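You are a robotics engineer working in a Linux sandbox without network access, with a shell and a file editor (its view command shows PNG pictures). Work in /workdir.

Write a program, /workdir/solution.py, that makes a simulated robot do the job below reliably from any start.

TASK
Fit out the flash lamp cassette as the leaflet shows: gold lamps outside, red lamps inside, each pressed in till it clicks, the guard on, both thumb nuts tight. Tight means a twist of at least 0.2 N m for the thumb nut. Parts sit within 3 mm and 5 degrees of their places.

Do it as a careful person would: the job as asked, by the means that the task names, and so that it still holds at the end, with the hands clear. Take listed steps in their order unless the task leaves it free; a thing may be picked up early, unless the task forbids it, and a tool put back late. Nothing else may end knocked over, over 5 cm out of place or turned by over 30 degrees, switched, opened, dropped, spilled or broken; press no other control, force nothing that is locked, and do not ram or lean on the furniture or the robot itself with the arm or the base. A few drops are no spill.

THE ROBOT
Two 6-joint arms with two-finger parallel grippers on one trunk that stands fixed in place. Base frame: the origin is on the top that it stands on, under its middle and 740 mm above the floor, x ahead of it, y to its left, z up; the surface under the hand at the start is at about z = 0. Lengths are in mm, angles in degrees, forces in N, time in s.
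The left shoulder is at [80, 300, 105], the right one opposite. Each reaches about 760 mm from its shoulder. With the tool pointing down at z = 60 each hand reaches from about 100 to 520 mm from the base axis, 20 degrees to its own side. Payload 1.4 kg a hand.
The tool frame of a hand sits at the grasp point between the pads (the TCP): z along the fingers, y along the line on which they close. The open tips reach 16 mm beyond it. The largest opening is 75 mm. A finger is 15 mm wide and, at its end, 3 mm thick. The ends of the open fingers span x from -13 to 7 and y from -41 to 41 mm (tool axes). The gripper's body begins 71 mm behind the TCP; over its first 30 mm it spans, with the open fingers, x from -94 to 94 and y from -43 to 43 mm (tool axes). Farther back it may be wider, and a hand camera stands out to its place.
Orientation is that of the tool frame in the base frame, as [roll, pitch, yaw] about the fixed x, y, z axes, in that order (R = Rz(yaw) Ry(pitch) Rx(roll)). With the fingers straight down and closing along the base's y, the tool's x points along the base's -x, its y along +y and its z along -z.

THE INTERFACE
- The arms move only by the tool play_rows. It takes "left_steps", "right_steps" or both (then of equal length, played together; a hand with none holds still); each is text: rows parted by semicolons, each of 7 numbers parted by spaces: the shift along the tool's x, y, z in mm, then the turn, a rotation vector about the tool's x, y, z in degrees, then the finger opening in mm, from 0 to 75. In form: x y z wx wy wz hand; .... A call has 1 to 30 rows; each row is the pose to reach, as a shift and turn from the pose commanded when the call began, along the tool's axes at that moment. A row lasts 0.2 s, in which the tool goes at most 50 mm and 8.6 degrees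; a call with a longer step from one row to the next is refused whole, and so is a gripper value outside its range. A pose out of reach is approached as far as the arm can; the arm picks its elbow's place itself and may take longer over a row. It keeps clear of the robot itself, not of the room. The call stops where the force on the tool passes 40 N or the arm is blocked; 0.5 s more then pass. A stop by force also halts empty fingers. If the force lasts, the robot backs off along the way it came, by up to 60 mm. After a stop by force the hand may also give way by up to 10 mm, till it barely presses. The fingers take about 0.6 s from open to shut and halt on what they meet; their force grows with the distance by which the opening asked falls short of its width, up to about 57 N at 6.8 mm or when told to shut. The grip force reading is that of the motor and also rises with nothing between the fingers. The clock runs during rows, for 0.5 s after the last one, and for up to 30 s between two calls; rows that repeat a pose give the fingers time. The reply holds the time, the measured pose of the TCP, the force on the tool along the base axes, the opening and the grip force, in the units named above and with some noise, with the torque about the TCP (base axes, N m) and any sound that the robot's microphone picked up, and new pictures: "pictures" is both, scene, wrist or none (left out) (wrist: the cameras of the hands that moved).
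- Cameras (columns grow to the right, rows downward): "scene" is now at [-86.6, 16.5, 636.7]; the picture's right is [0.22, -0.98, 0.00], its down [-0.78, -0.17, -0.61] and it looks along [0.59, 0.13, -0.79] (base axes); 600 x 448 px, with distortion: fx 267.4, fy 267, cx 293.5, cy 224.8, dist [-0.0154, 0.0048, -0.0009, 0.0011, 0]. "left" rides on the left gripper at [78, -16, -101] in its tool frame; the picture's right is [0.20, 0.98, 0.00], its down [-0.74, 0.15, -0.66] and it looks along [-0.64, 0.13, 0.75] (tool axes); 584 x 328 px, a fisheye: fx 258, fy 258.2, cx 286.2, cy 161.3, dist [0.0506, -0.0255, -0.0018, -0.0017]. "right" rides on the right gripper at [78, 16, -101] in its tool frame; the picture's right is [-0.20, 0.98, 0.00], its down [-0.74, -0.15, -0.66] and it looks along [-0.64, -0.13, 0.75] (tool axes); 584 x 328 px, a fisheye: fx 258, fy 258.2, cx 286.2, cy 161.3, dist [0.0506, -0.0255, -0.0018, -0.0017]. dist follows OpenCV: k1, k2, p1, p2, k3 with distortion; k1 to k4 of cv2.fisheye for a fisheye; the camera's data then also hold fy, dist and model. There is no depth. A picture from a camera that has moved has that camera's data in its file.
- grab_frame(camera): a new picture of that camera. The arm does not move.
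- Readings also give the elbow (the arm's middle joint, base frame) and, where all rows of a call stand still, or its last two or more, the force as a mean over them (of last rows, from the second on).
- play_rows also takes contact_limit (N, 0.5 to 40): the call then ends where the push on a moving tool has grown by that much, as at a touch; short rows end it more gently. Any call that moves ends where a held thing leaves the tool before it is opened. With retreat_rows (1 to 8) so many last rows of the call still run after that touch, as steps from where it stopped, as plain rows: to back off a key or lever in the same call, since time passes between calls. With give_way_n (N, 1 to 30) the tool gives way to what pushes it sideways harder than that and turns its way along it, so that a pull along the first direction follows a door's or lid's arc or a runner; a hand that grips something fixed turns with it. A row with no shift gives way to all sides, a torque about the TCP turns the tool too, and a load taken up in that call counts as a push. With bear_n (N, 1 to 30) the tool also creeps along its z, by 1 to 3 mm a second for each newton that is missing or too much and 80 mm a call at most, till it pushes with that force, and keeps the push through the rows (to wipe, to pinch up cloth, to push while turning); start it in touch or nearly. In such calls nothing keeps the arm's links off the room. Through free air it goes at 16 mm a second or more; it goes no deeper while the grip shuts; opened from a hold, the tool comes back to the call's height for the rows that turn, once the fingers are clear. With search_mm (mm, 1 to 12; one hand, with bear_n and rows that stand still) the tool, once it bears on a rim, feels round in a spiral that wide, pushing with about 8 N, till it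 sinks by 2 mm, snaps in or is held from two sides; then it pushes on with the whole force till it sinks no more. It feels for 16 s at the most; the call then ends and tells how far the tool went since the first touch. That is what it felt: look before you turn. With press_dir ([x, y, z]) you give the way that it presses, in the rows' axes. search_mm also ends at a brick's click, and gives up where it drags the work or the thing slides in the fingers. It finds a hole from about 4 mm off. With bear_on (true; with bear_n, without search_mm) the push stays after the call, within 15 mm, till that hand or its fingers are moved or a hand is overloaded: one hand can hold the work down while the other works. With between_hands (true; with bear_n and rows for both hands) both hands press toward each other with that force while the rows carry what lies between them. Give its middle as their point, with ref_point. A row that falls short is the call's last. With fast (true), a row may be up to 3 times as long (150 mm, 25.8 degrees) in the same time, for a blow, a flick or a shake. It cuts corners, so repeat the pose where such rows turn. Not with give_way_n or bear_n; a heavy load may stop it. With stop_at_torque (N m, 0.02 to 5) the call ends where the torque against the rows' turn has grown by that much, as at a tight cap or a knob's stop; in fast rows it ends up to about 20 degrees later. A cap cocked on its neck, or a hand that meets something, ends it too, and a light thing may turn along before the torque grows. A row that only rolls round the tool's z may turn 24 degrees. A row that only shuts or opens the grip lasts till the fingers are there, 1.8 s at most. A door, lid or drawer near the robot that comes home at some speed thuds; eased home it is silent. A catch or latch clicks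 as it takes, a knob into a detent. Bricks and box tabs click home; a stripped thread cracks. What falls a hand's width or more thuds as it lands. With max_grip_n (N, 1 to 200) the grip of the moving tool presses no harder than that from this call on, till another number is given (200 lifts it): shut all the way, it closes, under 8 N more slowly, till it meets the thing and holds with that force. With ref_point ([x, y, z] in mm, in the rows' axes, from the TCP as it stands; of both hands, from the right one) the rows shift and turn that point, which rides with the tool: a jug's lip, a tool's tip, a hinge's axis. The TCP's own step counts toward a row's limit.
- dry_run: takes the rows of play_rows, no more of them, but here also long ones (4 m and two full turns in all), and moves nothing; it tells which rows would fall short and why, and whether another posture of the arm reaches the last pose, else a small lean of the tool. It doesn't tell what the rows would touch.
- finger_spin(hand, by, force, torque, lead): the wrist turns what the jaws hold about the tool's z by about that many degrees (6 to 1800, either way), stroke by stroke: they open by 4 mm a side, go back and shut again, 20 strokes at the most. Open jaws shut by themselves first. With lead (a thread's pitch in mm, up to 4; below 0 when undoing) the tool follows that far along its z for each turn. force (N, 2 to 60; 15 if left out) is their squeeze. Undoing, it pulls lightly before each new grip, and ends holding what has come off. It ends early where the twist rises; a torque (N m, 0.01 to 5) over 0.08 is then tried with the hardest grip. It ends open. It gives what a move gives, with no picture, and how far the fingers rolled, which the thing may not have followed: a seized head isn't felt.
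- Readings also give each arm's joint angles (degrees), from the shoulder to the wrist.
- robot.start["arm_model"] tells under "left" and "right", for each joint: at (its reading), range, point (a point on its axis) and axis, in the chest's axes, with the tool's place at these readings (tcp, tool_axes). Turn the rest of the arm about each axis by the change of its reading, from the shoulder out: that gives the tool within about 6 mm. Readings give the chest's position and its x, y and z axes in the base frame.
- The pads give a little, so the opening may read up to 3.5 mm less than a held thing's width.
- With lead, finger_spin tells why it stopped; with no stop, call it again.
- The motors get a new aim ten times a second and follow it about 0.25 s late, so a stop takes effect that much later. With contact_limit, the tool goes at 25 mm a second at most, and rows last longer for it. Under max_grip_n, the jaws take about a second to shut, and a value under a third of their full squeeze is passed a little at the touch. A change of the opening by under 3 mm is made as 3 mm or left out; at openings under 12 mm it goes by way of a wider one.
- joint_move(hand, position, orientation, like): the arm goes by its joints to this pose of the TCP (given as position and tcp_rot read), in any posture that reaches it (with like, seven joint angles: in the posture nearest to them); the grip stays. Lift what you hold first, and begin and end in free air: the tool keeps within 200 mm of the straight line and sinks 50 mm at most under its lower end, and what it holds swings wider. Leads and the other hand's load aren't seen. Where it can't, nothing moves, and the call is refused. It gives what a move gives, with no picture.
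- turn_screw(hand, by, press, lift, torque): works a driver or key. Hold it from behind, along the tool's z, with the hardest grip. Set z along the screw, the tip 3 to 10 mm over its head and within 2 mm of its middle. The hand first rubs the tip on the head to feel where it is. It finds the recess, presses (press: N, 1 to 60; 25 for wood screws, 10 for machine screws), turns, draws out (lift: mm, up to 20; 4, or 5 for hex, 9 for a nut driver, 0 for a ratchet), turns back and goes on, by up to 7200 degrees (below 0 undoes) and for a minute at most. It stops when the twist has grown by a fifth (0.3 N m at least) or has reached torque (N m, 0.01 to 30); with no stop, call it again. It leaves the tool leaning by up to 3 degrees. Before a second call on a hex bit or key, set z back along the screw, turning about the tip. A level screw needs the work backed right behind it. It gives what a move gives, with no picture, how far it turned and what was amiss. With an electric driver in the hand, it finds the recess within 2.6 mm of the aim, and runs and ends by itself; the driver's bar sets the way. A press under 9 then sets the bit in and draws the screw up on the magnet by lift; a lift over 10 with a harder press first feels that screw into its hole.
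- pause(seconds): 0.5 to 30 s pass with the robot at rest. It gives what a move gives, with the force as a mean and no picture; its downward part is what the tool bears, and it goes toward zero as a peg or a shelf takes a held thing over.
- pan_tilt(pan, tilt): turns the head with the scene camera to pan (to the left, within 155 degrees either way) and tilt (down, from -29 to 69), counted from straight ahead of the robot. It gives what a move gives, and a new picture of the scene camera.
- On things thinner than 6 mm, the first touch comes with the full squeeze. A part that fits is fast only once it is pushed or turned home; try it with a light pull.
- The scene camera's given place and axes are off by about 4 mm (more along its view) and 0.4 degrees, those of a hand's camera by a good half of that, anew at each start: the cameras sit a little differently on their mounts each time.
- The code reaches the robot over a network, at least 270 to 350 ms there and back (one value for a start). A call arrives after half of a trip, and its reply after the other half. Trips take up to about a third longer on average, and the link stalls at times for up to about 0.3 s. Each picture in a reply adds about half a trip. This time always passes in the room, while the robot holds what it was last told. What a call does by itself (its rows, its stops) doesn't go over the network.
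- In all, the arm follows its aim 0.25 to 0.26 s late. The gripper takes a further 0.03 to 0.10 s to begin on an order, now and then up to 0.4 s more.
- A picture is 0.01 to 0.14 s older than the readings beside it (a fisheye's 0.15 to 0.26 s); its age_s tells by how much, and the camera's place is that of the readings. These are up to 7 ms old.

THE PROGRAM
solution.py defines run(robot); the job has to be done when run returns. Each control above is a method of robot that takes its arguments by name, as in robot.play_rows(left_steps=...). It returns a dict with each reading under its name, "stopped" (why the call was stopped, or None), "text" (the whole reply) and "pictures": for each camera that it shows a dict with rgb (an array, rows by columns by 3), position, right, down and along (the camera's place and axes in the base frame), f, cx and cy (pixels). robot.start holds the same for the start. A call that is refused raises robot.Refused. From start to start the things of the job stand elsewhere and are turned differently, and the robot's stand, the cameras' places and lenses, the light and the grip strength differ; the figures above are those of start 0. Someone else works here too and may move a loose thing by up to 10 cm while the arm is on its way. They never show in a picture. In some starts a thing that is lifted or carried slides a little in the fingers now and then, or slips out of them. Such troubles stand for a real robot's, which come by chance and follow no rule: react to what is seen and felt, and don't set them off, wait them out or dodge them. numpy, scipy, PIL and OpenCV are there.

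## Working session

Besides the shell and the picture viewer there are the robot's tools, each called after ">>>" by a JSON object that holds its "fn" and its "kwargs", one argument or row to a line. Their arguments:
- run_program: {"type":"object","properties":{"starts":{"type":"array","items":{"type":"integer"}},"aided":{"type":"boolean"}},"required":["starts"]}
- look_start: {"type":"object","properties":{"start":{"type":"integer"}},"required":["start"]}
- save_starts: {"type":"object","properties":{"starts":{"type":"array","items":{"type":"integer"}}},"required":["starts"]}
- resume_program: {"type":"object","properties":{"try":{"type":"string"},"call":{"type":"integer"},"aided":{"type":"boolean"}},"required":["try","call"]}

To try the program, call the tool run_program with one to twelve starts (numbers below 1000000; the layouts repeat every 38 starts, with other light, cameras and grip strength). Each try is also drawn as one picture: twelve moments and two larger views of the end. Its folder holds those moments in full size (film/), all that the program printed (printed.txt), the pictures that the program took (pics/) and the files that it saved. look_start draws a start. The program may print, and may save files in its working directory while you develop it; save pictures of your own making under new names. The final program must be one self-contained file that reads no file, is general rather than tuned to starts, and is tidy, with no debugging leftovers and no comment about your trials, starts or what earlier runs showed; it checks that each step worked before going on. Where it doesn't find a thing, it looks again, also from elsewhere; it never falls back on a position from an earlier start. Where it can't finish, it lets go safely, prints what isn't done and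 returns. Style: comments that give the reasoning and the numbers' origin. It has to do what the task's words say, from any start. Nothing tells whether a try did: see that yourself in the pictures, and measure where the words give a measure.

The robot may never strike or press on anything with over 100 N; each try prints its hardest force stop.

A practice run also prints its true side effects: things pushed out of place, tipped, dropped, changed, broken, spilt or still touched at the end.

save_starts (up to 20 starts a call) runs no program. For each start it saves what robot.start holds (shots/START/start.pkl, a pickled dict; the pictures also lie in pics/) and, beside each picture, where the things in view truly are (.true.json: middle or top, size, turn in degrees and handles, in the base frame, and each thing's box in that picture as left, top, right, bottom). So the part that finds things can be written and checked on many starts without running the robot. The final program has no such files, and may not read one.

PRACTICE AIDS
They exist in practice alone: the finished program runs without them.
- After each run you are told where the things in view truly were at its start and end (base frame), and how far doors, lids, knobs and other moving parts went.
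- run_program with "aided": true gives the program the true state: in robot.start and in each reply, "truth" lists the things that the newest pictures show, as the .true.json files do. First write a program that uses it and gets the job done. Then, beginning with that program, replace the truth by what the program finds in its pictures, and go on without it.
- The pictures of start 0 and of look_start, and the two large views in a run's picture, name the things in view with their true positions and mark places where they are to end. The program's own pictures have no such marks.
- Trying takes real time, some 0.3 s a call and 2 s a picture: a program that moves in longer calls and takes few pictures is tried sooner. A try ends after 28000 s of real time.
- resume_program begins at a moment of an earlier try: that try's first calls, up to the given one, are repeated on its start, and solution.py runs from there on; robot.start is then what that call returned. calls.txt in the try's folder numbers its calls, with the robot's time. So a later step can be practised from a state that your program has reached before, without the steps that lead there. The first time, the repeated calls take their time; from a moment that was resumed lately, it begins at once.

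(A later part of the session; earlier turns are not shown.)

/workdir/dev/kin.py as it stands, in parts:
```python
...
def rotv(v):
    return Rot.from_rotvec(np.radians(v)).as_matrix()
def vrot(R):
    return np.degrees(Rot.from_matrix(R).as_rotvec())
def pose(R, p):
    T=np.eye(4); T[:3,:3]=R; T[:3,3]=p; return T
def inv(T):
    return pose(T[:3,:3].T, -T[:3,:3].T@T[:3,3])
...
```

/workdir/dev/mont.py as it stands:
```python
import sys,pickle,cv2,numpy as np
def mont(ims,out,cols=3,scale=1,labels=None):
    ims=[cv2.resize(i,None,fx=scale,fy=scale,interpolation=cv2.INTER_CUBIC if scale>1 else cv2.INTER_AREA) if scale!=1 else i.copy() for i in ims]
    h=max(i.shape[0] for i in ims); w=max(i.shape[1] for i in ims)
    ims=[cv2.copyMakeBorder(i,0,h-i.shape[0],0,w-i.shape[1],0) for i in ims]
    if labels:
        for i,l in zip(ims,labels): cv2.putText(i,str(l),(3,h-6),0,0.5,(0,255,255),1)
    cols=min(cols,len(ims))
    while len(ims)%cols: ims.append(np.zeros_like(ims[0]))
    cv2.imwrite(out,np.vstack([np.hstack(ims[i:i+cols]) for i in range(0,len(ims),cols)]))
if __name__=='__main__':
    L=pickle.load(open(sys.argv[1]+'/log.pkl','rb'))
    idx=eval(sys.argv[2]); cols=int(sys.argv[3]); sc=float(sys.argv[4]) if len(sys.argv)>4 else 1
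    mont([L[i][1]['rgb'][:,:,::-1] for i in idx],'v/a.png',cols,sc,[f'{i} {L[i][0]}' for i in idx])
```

View /workdir/v/b.png

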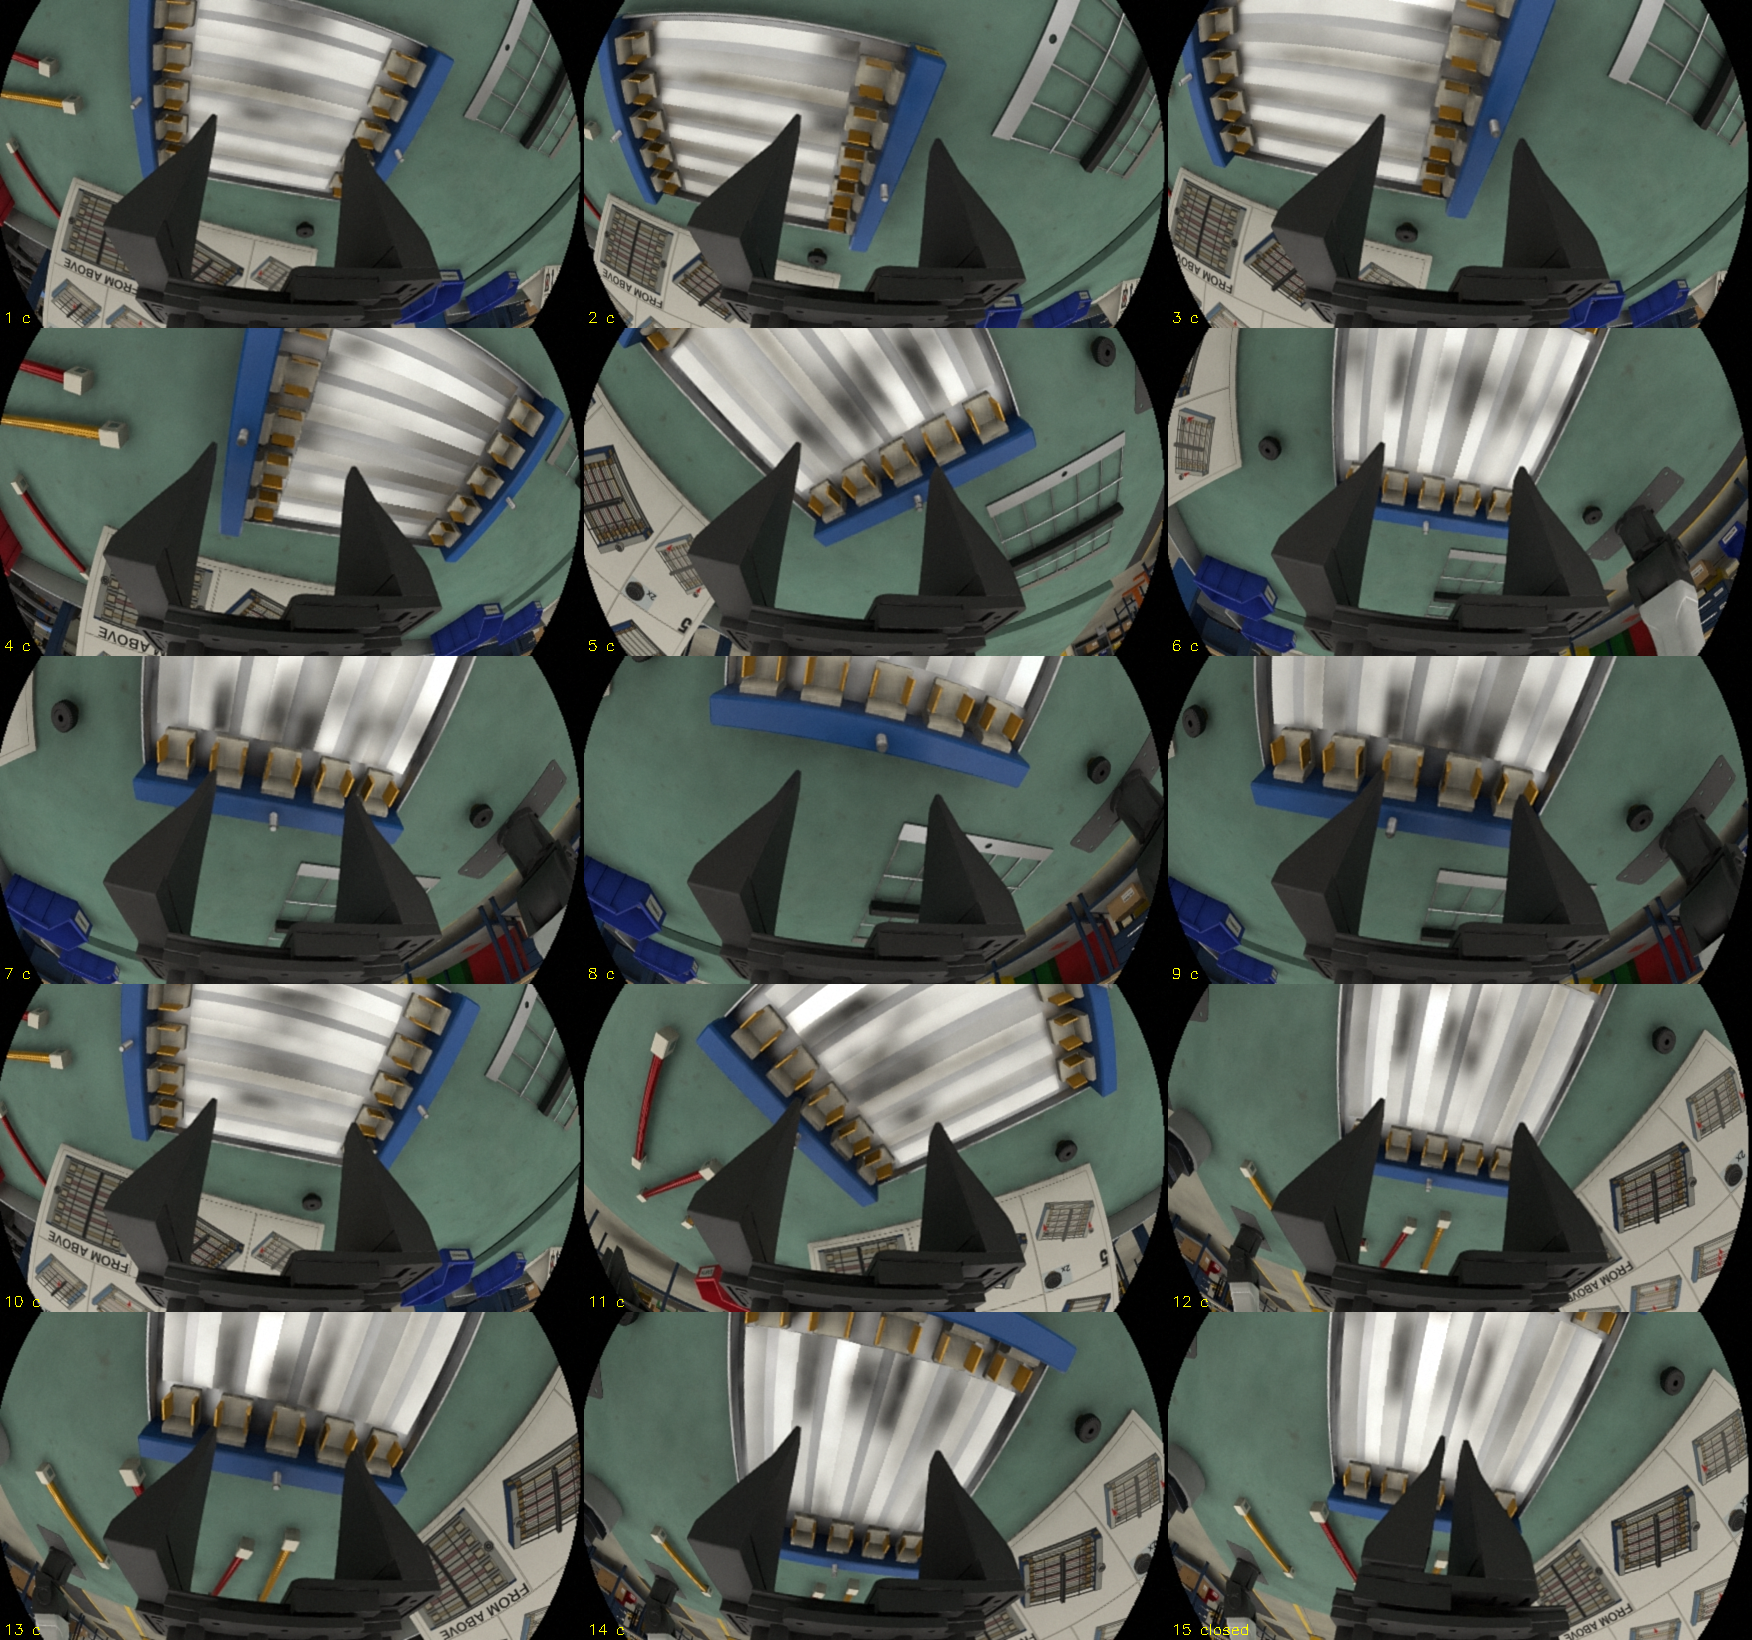

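View /workdir/v/a.png

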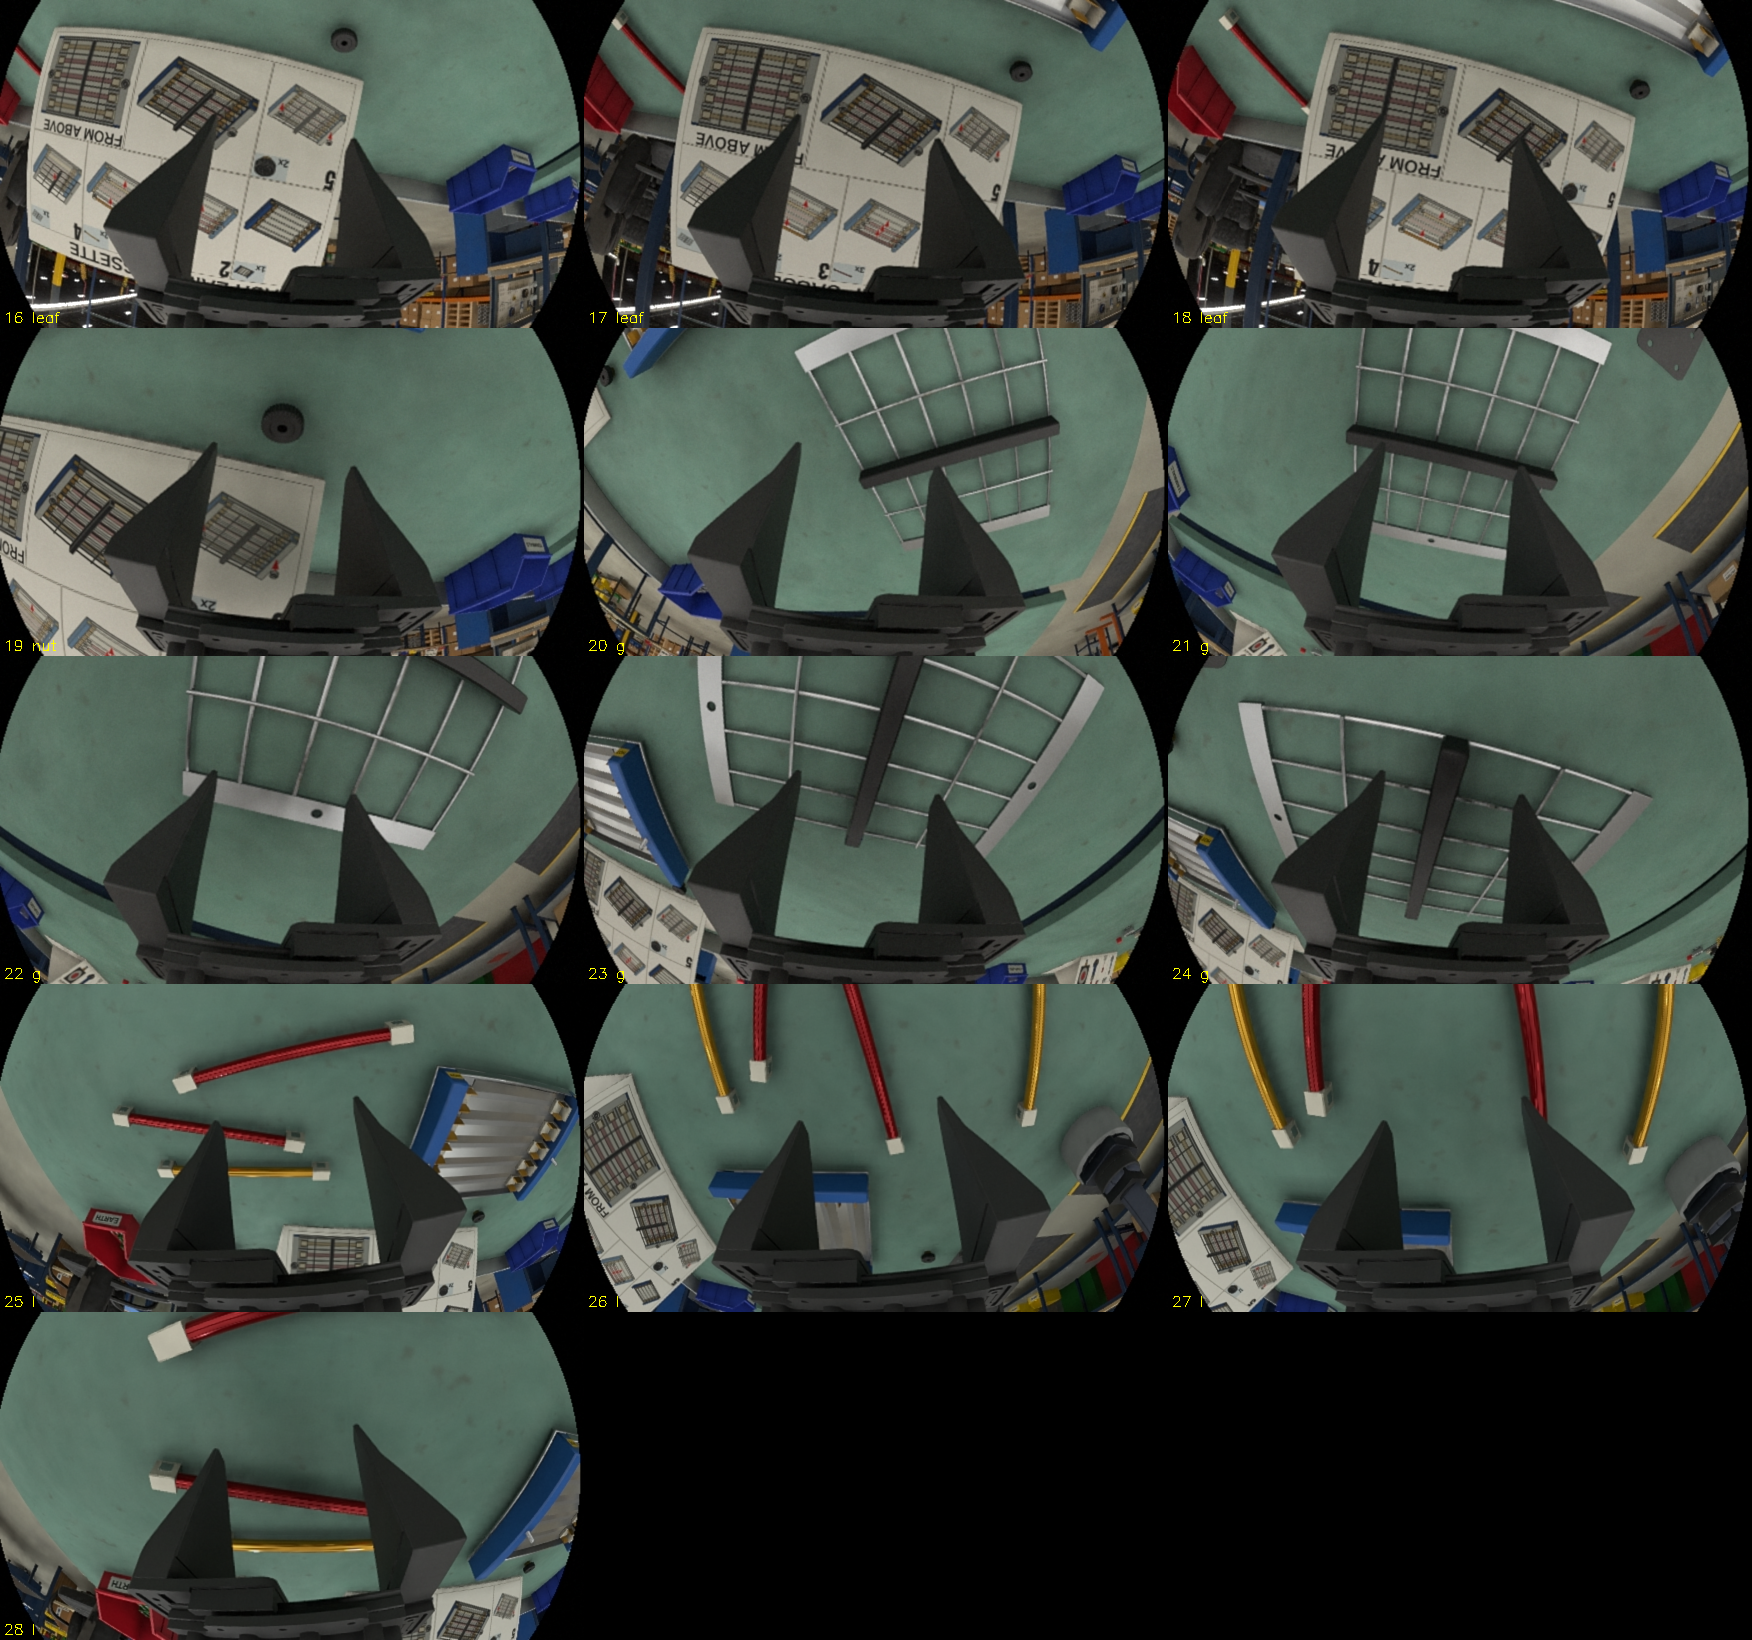

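```bash
cd /workdir; python3 - <<'E'
import sys,pickle,cv2,numpy as np
sys.path.insert(0,'dev')
from mont import mont
L=pickle.load(open('runs/003_start0/log.pkl','rb'))
def c(i,x,y,w=150,h=110): return L[i][1]['rgb'][y:y+h,x:x+w,::-1]
mont([c(9,150,60),c(8,230,0),c(2,230,30),c(4,200,30),c(28,130,130),c(19,210,40),c(17,230,180),c(18,200,180),c(23,10,70)],'v/a.png',3,4)
E
```

```text
(no output)
```

View /workdir/v/a.png

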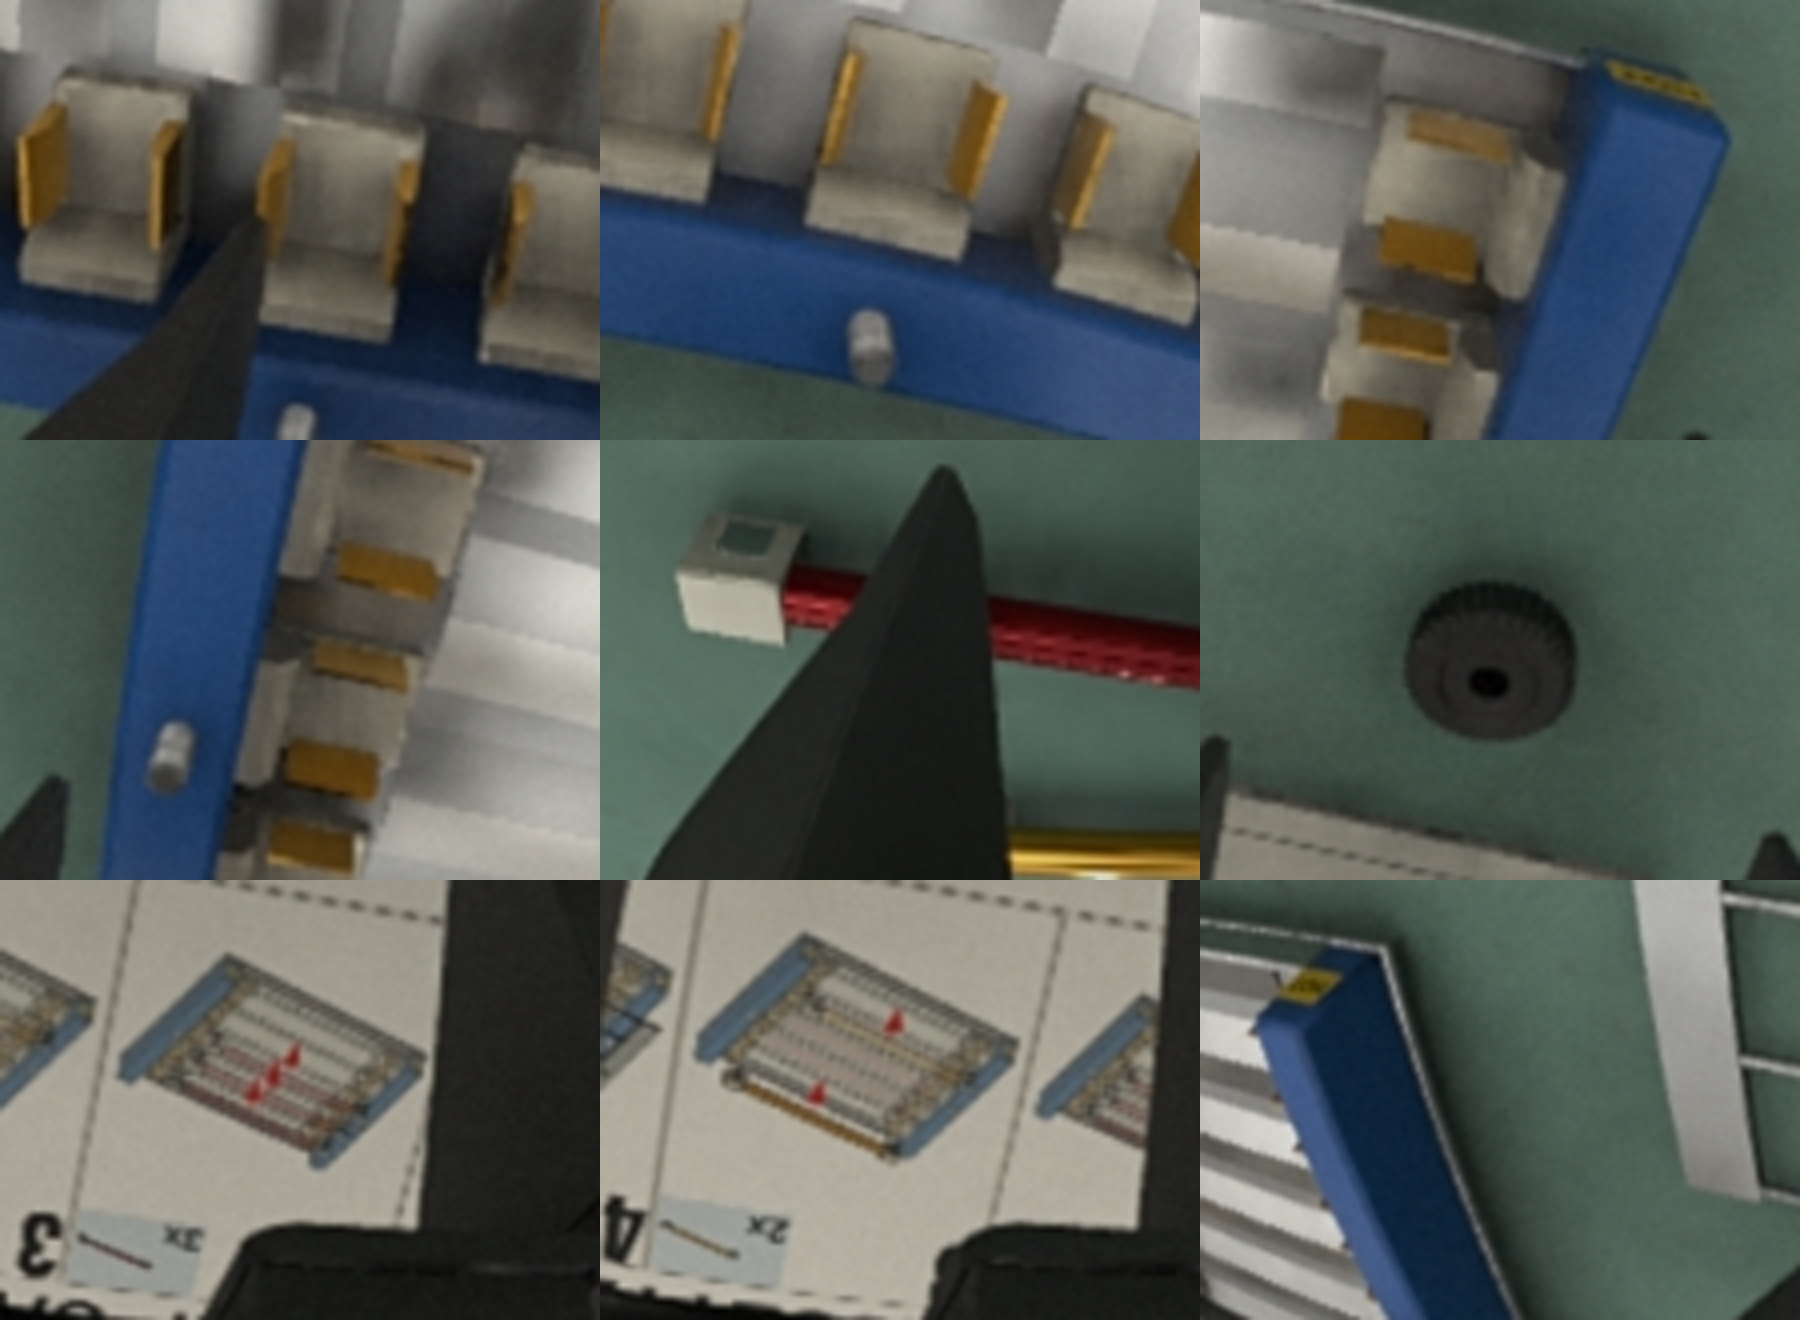

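```bash
cd /workdir; cat > dev/vis0.py <<'E'
import numpy as np, cv2
from kin import *
class Cam:
    def __init__(s,p):
        s.rgb=p['rgb']; s.f=np.array([p['f'],p.get('fy',p['f'])]); s.c=np.array([p['cx'],p['cy']])
        s.k=np.array(p['dist']); s.fish=p['model']=='fisheye'
        R=Rot.from_matrix(np.array([p['right'],p['down'],p['along']]).T).as_matrix()
        s.T=pose(R,p['position'])
    def proj(s,P):
        x,y,z=P[...,0],P[...,1],P[...,2]; k=s.k
        if s.fish:
            r=np.hypot(x,y)+1e-9; t=np.arctan2(r,z); t2=t*t
            g=t*(1+t2*(k[0]+t2*(k[1]+t2*(k[2]+t2*k[3]))))/r
            return np.stack([x*g,y*g],-1)*s.f+s.c
        x=x/z;y=y/z;r2=x*x+y*y; g=1+r2*(k[0]+r2*(k[1]+r2*k[4]))
        return np.stack([x*g+2*k[2]*x*y+k[3]*(r2+2*x*x),y*g+k[2]*(r2+2*y*y)+2*k[3]*x*y],-1)*s.f+s.c
    def ray(s,uv):
        m=(np.asarray(uv,float)-s.c)/s.f; k=s.k
        if s.fish:
            d=np.linalg.norm(m,axis=-1)+1e-9; t=d.copy()
            for _ in range(8):
                t2=t*t; t=d/(1+t2*(k[0]+t2*(k[1]+t2*(k[2]+t2*k[3]))))
            return np.concatenate([m*(np.sin(t)/d)[...,None],np.cos(t)[...,None]],-1)
        v=cv2.undistortPoints(m.reshape(-1,1,2),np.eye(3),k).reshape(m.shape)
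        v=np.concatenate([v,np.ones_like(v[...,:1])],-1)
        return v/np.linalg.norm(v,axis=-1,keepdims=True)
def app(T,P): return P@T[:3,:3].T+T[:3,3]
def step(d): return pose(rotv(d[3:]),d[:3])
E
cat > dev/t2.py <<'E'
import sys,pickle
sys.path.insert(0,'dev')
from vis0 import *
from mont import mont
from scipy.optimize import least_squares
np.set_printoptions(precision=1,suppress=True,linewidth=200)
L=pickle.load(open('runs/003_start0/log.pkl','rb'))
C=pose(rotv([0,0,97]),[381,232,0])
# hand-read points: (image, name, u, v)
obs={1:dict(sP=(402,159),sM=(133,106),oPP=(453,63),iPP=(432,51),nut=(305,231)),
2:dict(sP=(884-584,196),sM=(614-584,138),oPP=(945-584,63),iPP=(917-584,51),oPM=(864-584,251),iPM=(851-584,248),nut=(816-584,259),oMM=(652-584,204)),
3:dict(sP=(1495-1168,130),sM=(1184-1168,82),oPM=(1465-1168,217),iPM=(1447-1168,214),oMM=(1221-1168,166),nut=(1406-1168,233)),
4:dict(sM=(242,439-328),sP=(514,505-328),oMM=(220,533-328),iMM=(239,535-328),oPM=(452,562-328),oPP=(564,414-328)),
5:dict(sP=(920-584,509-328),oPM=(821-584,546-328),oPP=(1036-584,441-328),nut2=(1105-584,353-328)),
7:dict(sP=(273,828-656),oPM=(134,797-656),oPP=(398,841-656),nut=(63,717-656),nut2=(482,817-656)),
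8:dict(sP=(881-584,747-656),oPM=(711-584,722-656),oPP=(1021-584,786-656),nut=(605-584,714-656),nut2=(1099-584,771-656)),
10:dict(sM=(122,1048-984),sP=(426,1115-984),oMM=(132,1137-984),oPP=(479,1009-984),nut=(312,1203-984)),
13:dict(sM=(276,1487-1312),oMP=(139,1454-1312),oMM=(401,1504-1312)),
14:dict(sM=(862-584,1573-1312),oPM=(1076-584,1353-1312),nut=(1087-584,1429-1312))}
def pt(n,g):
    sg={'P':1,'M':-1}
    if n=='nut': return app(inv(C),np.array([553,338,16.]))
    if n=='nut2': return app(inv(C),np.array([161,306,16.]))
    if n[0]=='s': return np.array([sg[n[1]]*g[0],0,54])
    return np.array([sg[n[1]]*(g[1] if n[0]=='o' else g[2]),sg[n[2]]*g[3],g[4]])
ids=list(obs); cams={i:Cam(L[i][1]) for i in ids}
def res(x):
    g=x[:5]; out=[]
    for k,i in enumerate(ids):
        d=x[5+6*k:11+6*k]; T=cams[i].T@step(d)
        for n,uv in obs[i].items(): out+=list(cams[i].proj(app(inv(T)@C,pt(n,g)))-uv)
        out+=list(d/[10,10,10,4,4,4])
    return np.array(out)
r=least_squares(res,np.r_[124,132,116,102,40,np.zeros(6*len(ids))],loss='soft_l1')
print(r.x[:5]); print(r.x[5:].reshape(-1,6)); print(np.abs(r.fun).max(),np.sqrt(np.mean(r.fun**2)))
pickle.dump({i:cams[i].T@step(r.x[5+6*k:11+6*k]) for k,i in enumerate(ids)},open('v/p0.pkl','wb'))
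E
python3 dev/t2.py
```

```text
[124.5 131.4 114.4 103.6  39.8]
[[ -1.5   2.1  -2.5   0.9   1.2  -1.6]
 [ -4.    4.4  -4.2   1.4   0.7  -2.1]
 [  0.8   5.1  -2.4   1.3  -0.7  -1.6]
 [ -3.6   2.8   2.    0.8   2.3  -1.6]
 [ -9.9  -0.1   0.7   0.6   3.3  -0.9]
 [ -4.5   4.7  -2.6   2.2   1.8  -0.6]
 [ -5.5   4.7  -1.3   3.6   2.1   0.2]
 [ -9.   -0.4  -2.1   0.3   2.7  -1.7]
 [  2.   -0.1  -1.1   1.6  -0.3  -2. ]
 [-31.8  14.6 -16.6   3.3   1.8   0.1]]
64.59089791218273 5.8754846816855295
```

```bash
cd /workdir; cat > dev/edge0.py <<'E'
from vis0 import *
from scipy.ndimage import map_coordinates
def feats(rgb):
    a=cv2.GaussianBlur(rgb.astype(np.float32),(0,0),0.6); R,G,B=a[...,0],a[...,1],a[...,2]; S=R+G+B+20
    return dict(blue=np.clip(((B-R)/S-0.1)/0.17,0,1),brass=np.clip(((R-B)/S-0.1)/0.25,0,1))
def hits(o,D,lo,hi):
    with np.errstate(divide='ignore',invalid='ignore'):
        a=(lo[None]-o)/D[:,None]; b=(hi[None]-o)/D[:,None]
    t0=np.minimum(a,b).max(2); t1=np.maximum(a,b).min(2)
    return np.where((t1>t0)&(t0>0),t0,np.inf)
def samples(boxes,o,sp=4,frac=None):
    """boxes: list (lo,hi,r,kind). returns box index, axis, signs, t"""
    out=[]
    for bi,(lo,hi,r,kind) in enumerate(boxes):
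        if kind is None: continue
        lo=np.array(lo,float)+r;hi=np.array(hi,float)-r
        for ax in range(3):
            a,b=(ax+1)%3,(ax+2)%3
            Ln=hi[ax]-lo[ax]
            if Ln<3: continue
            n=max(1,int(Ln/sp))
            for sa in (0,1):
                for sb in (0,1):
                    fa=(o[a]>hi[a]) if sa else (o[a]<lo[a]); fb=(o[b]>hi[b]) if sb else (o[b]<lo[b])
                    if fa==fb: continue
                    for k in range(n): out.append((bi,ax,sa,sb,(k+.5)/n))
    return np.array(out)
def place(boxes,S,o):
    lo=np.array([b[0] for b in boxes],float);hi=np.array([b[1] for b in boxes],float);r=np.array([b[2] for b in boxes],float)
    bi,ax,sa,sb=S[:,:4].astype(int).T; n=np.arange(len(S))
    F=np.zeros((len(S),3)); F[n,ax]=S[:,4]; F[n,(ax+1)%3]=sa; F[n,(ax+2)%3]=sb
    P=(lo+r[:,None])[bi]*(1-F)+(hi-r[:,None])[bi]*F
    E=np.eye(3)[ax]; N=np.cross(E,o-P); N/=np.linalg.norm(N,axis=1)[:,None]
    out=(2*F-1)*(1-E); N*=np.sign((N*out).sum(1))[:,None]
    return P+N*r[bi,None],E,N
def visible(boxes,S,o):
    P,E,N=place(boxes,S,o)
    lo=np.array([b[0] for b in boxes],float);hi=np.array([b[1] for b in boxes],float)
    kinds=np.array([str(b[3]) for b in boxes]); bi=S[:,0].astype(int)
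    ok=np.ones(len(S),bool)
    for off in (-0.8,1.2):
        D=P+N*off-o; t=hits(o,D,lo,hi); t[np.arange(len(S)),bi]=np.inf
        ok&=t.min(1)>0.995
        if off>0: ok&=~(np.isfinite(t.min(1))&(kinds[t.argmin(1)]==kinds[bi]))
    return ok
def measure(cam,F,uv,nrm,kind,rng):
    ts=np.arange(-rng-2,rng+2.01,0.5)
    X=uv[:,None]+nrm[:,None]*ts[None,:,None]
    prof=np.zeros(X.shape[:2])
    for k in set(kind):
        m=kind==k; prof[m]=map_coordinates(F[k],[X[m,:,1],X[m,:,0]],order=1,mode='nearest')
    g=prof[:,:-6]-prof[:,6:]; tc=ts[3:-3]
    j=(g-0.15*np.abs(tc)/rng).argmax(1); n=np.arange(len(uv)); st=g[n,j]; t=tc[j]
    # sub-pixel: half way between the colours on both sides
    t2=np.arange(-2,2.01,0.5)
    for _ in range(2):
        X=uv[:,None]+nrm[:,None]*(t[:,None]+t2)[...,None]
        col=np.stack([map_coordinates(cam.rgb[...,c].astype(np.float32),[X[...,1],X[...,0]],order=1,mode='nearest') for c in range(3)],-1)
        d=col[:,0]-col[:,-1]; w=((col-col[:,-1:])*d[:,None]).sum(2)/((d*d).sum(1)[:,None]+1e-6)
        t=t+np.clip(np.trapezoid(np.clip(w,0,1),t2,axis=1)-2,-1,1)
    X=uv+nrm*t[:,None]; h,w=cam.rgb.shape[:2]
    dark=col[:,-1].max(1)<50
    ok=(st>0.45)&(X[:,0]>3)&(X[:,0]<w-4)&(X[:,1]>3)&(X[:,1]<h-4)&~dark
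    return X,ok
E
cat > dev/t3.py <<'E'
import sys,pickle
sys.path.insert(0,'dev')
from edge0 import *
from mont import mont
from scipy.optimize import least_squares
np.set_printoptions(precision=2,suppress=True,linewidth=200)
L=pickle.load(open('runs/003_start0/log.pkl','rb'))
C=pose(rotv([0,0,97]),[381,232,0])
names='bi bo by bz br pitch lx0 lx1 ly0 ly1 lz0 lz1'.split()
g0=np.array([114.5,132,103,40,1.5,36,92,105,8.5,10.5,12,28])
def model(g):
    bi,bo,by,bz,br,pitch,lx0,lx1,ly0,ly1,lz0,lz1=g
    B=[]
    def box(x0,x1,y0,y1,z0,z1,r,k): B.append(([min(x0,x1),min(y0,y1),z0],[max(x0,x1),max(y0,y1),z1],r,k))
    for s in (-1,1):
        box(s*bi,s*bo,-by,by,-10,bz,br,'blue')
        for k in range(-2,3):
            for t in (-1,1): box(s*lx0,s*lx1,k*pitch+t*ly0,k*pitch+t*ly1,lz0,lz1,0.2,'brass')
            box(s*109,s*114,k*pitch-11,k*pitch+11,0,28,0,None)
            box(s*86,s*114,k*pitch-12,k*pitch+12,0,lz0,0,None)
    box(-135,135,-104,104,-20,4,0,None)
    return B
P0=pickle.load(open('v/p0.pkl','rb'))
ids=list(range(0,15)); cams={i:Cam(L[i][1]) for i in ids}; F={i:feats(cams[i].rgb) for i in ids}
Ts={i:(P0[i] if i in P0 and i!=14 else cams[i].T@step(np.array([-4,3,-2,1.5,1.8,-1.2]))) for i in ids}
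g=g0.copy()
def corr(i,g,rng):
    B=model(g); M=inv(Ts[i])@C; o=inv(M)[:3,3]; S=samples(B,o,3); S=S[visible(B,S,o)]
    P,E,N=place(B,S,o); uv=cams[i].proj(app(M,P)); e=cams[i].proj(app(M,P+E*.5))-uv; nn=cams[i].proj(app(M,P+N*.5))-uv
    nrm=np.c_[e[:,1],-e[:,0]]; nrm/=np.linalg.norm(nrm,axis=1)[:,None]; nrm*=np.sign((nrm*nn).sum(1))[:,None]
    kind=np.array([B[int(b)][3] for b in S[:,0]])
    X,ok=measure(cams[i],F[i],uv,nrm,kind,rng)
    return S[ok],X[ok],nrm[ok],uv
def resid(i,T,B,c):
    M=inv(T)@C; P,_,_=place(B,c[0],inv(M)[:3,3]); return ((cams[i].proj(app(M,P))-c[1])*c[2]).sum(1)
for it,rng in enumerate([12,10,8,6,5,4,3,3,2,2]):
    cs={i:corr(i,g,rng) for i in ids}
    for _ in range(5):
        n=len(g); H=np.zeros((n+6*len(ids),)*2); b=np.zeros(len(H)); B=model(g); Bs=[model(g+np.eye(n)[j]*.01) for j in range(n)]; allr=[]
        for k,i in enumerate(ids):
            r=resid(i,Ts[i],B,cs[i]); allr+=list(r)
            Jm=np.array([(resid(i,Ts[i],Bj,cs[i])-r)/.01 for Bj in Bs]+[(resid(i,Ts[i]@step(np.eye(6)[j]*.01),B,cs[i])-r)/.01 for j in range(6)]).T
            w=1/(1+(r/(rng/5))**2); ix=np.r_[0:n,n+6*k:n+6*k+6]
            H[np.ix_(ix,ix)]+=Jm.T@(Jm*w[:,None]); b[ix]+=Jm.T@(w*r)
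            D=inv(cams[i].T)@Ts[i]; d=np.r_[D[:3,3],vrot(D[:3,:3])]-[-4,3,-2,1.5,1.8,-1.2]; pw=1/np.array([4,4,4,1,1,1.])**2
            H[ix[n:],ix[n:]]+=pw; b[ix[n:]]+=pw*d
        pw=np.ones(n)*(0.3 if it>1 else 1e3); pw[5]=1e6 if len(sys.argv)>1 else pw[5]; H[:n,:n]+=np.diag(pw); b[:n]+=pw*(g-g0)
        d=-np.linalg.solve(H,b); g=g+d[:n]
        for k,i in enumerate(ids): Ts[i]=Ts[i]@step(d[n+6*k:n+6*k+6])
    print(rng,len(allr),np.median(np.abs(allr)),g)
print(dict(zip(names,g.round(2).tolist())))
ims=[]
for i in ids:
    D=Ts[i]@inv(cams[i].T); print(i,Ts[i][:3,3]-cams[i].T[:3,3],vrot(D[:3,:3]),len(cs[i][0]),np.array(L[i][2]['left_joint angles'])[J])
    im=cv2.resize(cams[i].rgb[:,:,::-1],None,fx=2,fy=2,interpolation=cv2.INTER_CUBIC)
    for u in corr(i,g,2)[3]: cv2.circle(im,tuple(((u+.5)*2-.5).round().astype(int)),1,(0,0,255),-1)
    ims.append(im[:500,100:1000])
mont([ims[i] for i in (2,4,7,8,10,14)],'v/a.png',2)
pickle.dump(Ts,open('v/p1.pkl','wb'))
E
time python3 dev/t3.py
```

```text
12 3975 0.7851417121141532 [114.55 132.17 102.8   39.98   1.55  36.81  91.64 104.96   8.82  10.54  12.17  27.86]
10 4080 0.6970002315870618 [114.57 132.12 102.82  39.96   1.56  36.8   91.62 105.01   8.75  10.56  12.16  27.89]
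8 4046 0.28497017126283275 [114.91 134.49 103.38  40.39   2.44  37.77  89.97 105.62   8.95  10.95  15.49  25.55]
6 3866 0.238707189804574 [114.93 134.41 103.34  40.39   2.13  37.77  89.77 105.57   8.82  11.04  15.85  25.42]
5 3893 0.2257213991404079 [114.87 134.46 103.43  40.45   2.37  37.76  89.78 105.55   8.78  11.06  15.9   25.38]
4 3872 0.2199202393111376 [114.84 134.49 103.47  40.49   2.51  37.76  89.78 105.53   8.74  11.06  15.94  25.3 ]
3 3536 0.19699723910862182 [114.78 134.51 103.52  40.56   2.69  37.77  89.74 105.53   8.72  11.07  15.94  25.26]
3 3534 0.19786857320753376 [114.78 134.51 103.52  40.56   2.68  37.77  89.73 105.52   8.71  11.08  15.95  25.25]
2 3504 0.1860840435003273 [114.72 134.55 103.57  40.63   2.87  37.79  89.71 105.51   8.69  11.07  15.91  25.24]
2 3493 0.18386481715611647 [114.72 134.56 103.58  40.63   2.87  37.79  89.71 105.51   8.67  11.07  15.93  25.24]
{'bi': 114.72, 'bo': 134.56, 'by': 103.58, 'bz': 40.63, 'br': 2.87, 'pitch': 37.79, 'lx0': 89.71, 'lx1': 105.51, 'ly0': 8.67, 'ly1': 11.07, 'lz0': 15.93, 'lz1': 25.24}
0 [ 0.88 -1.53  2.68] [-0.52  1.14  1.94] 292 [10.1 26.8 70.1 82.9 89.8  9.9]
1 [ 1.78 -1.52  3.01] [-0.42  1.06  2.06] 283 [11.8 13.3 88.4 78.3 90.  18.8]
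2 [ 1.8  -2.67  3.07] [-1.03  0.92  1.94] 355 [ -5.6   6.2 108.5  65.4  90.3   1.5]
3 [ 1.7  -3.38  3.63] [-0.98  0.94  1.9 ] 292 [-5.7 18.2 93.7 67.9 90.3  1.2]
4 [1.23 0.01 2.29] [-0.2   1.22  1.87] 345 [23.2 31.3 74.4 74.2 89.8 30.1]
5 [ 2.31 -0.24  3.81] [-1.36  0.6   1.68] 221 [-3.8 16.4 94.1 69.8 90.2 46. ]
6 [2.67 3.48 3.45] [-1.3   0.52  1.88] 121 [  4.2  10.1  94.9  75.1  90.  101.2]
7 [4.15 1.07 3.54] [-1.61  0.38  1.83] 169 [-11.8   9.5 105.5  64.9  90.3  85.2]
8 [5.09 0.66 3.89] [-2.11  0.26  1.78] 192 [-22.6  12.  102.9  65.1  90.5  74.4]
9 [3.74 1.88 3.98] [-1.74  0.14  1.75] 145 [-12.8   4.1 115.5  60.7  90.3  84.1]
10 [ 0.48 -1.16  2.43] [-0.59  0.74  2.16] 300 [ 9.6 21.6 79.9 78.3 90.2 17. ]
11 [-0.71  1.04  1.93] [-0.03  1.26  2.  ] 291 [ 23.1  27.2  78.6  74.2  89.9 -16.6]
12 [-4.71 -3.81  2.85] [0.98 0.61 2.38] 108 [ 19.1  16.3  87.   76.8  90.  -64.2]
13 [-2.29  0.05  2.72] [1.53 1.   2.12] 159 [ 30.9  27.4  81.3  71.4  89.8 -52.3]
14 [-2.26  1.62  0.29] [-0.27  0.75  1.88] 220 [ 12.6  13.9 100.8  65.7  90.1 -70.4]
real	0m4.578s
user	0m4.136s
sys	0m0.152s
```

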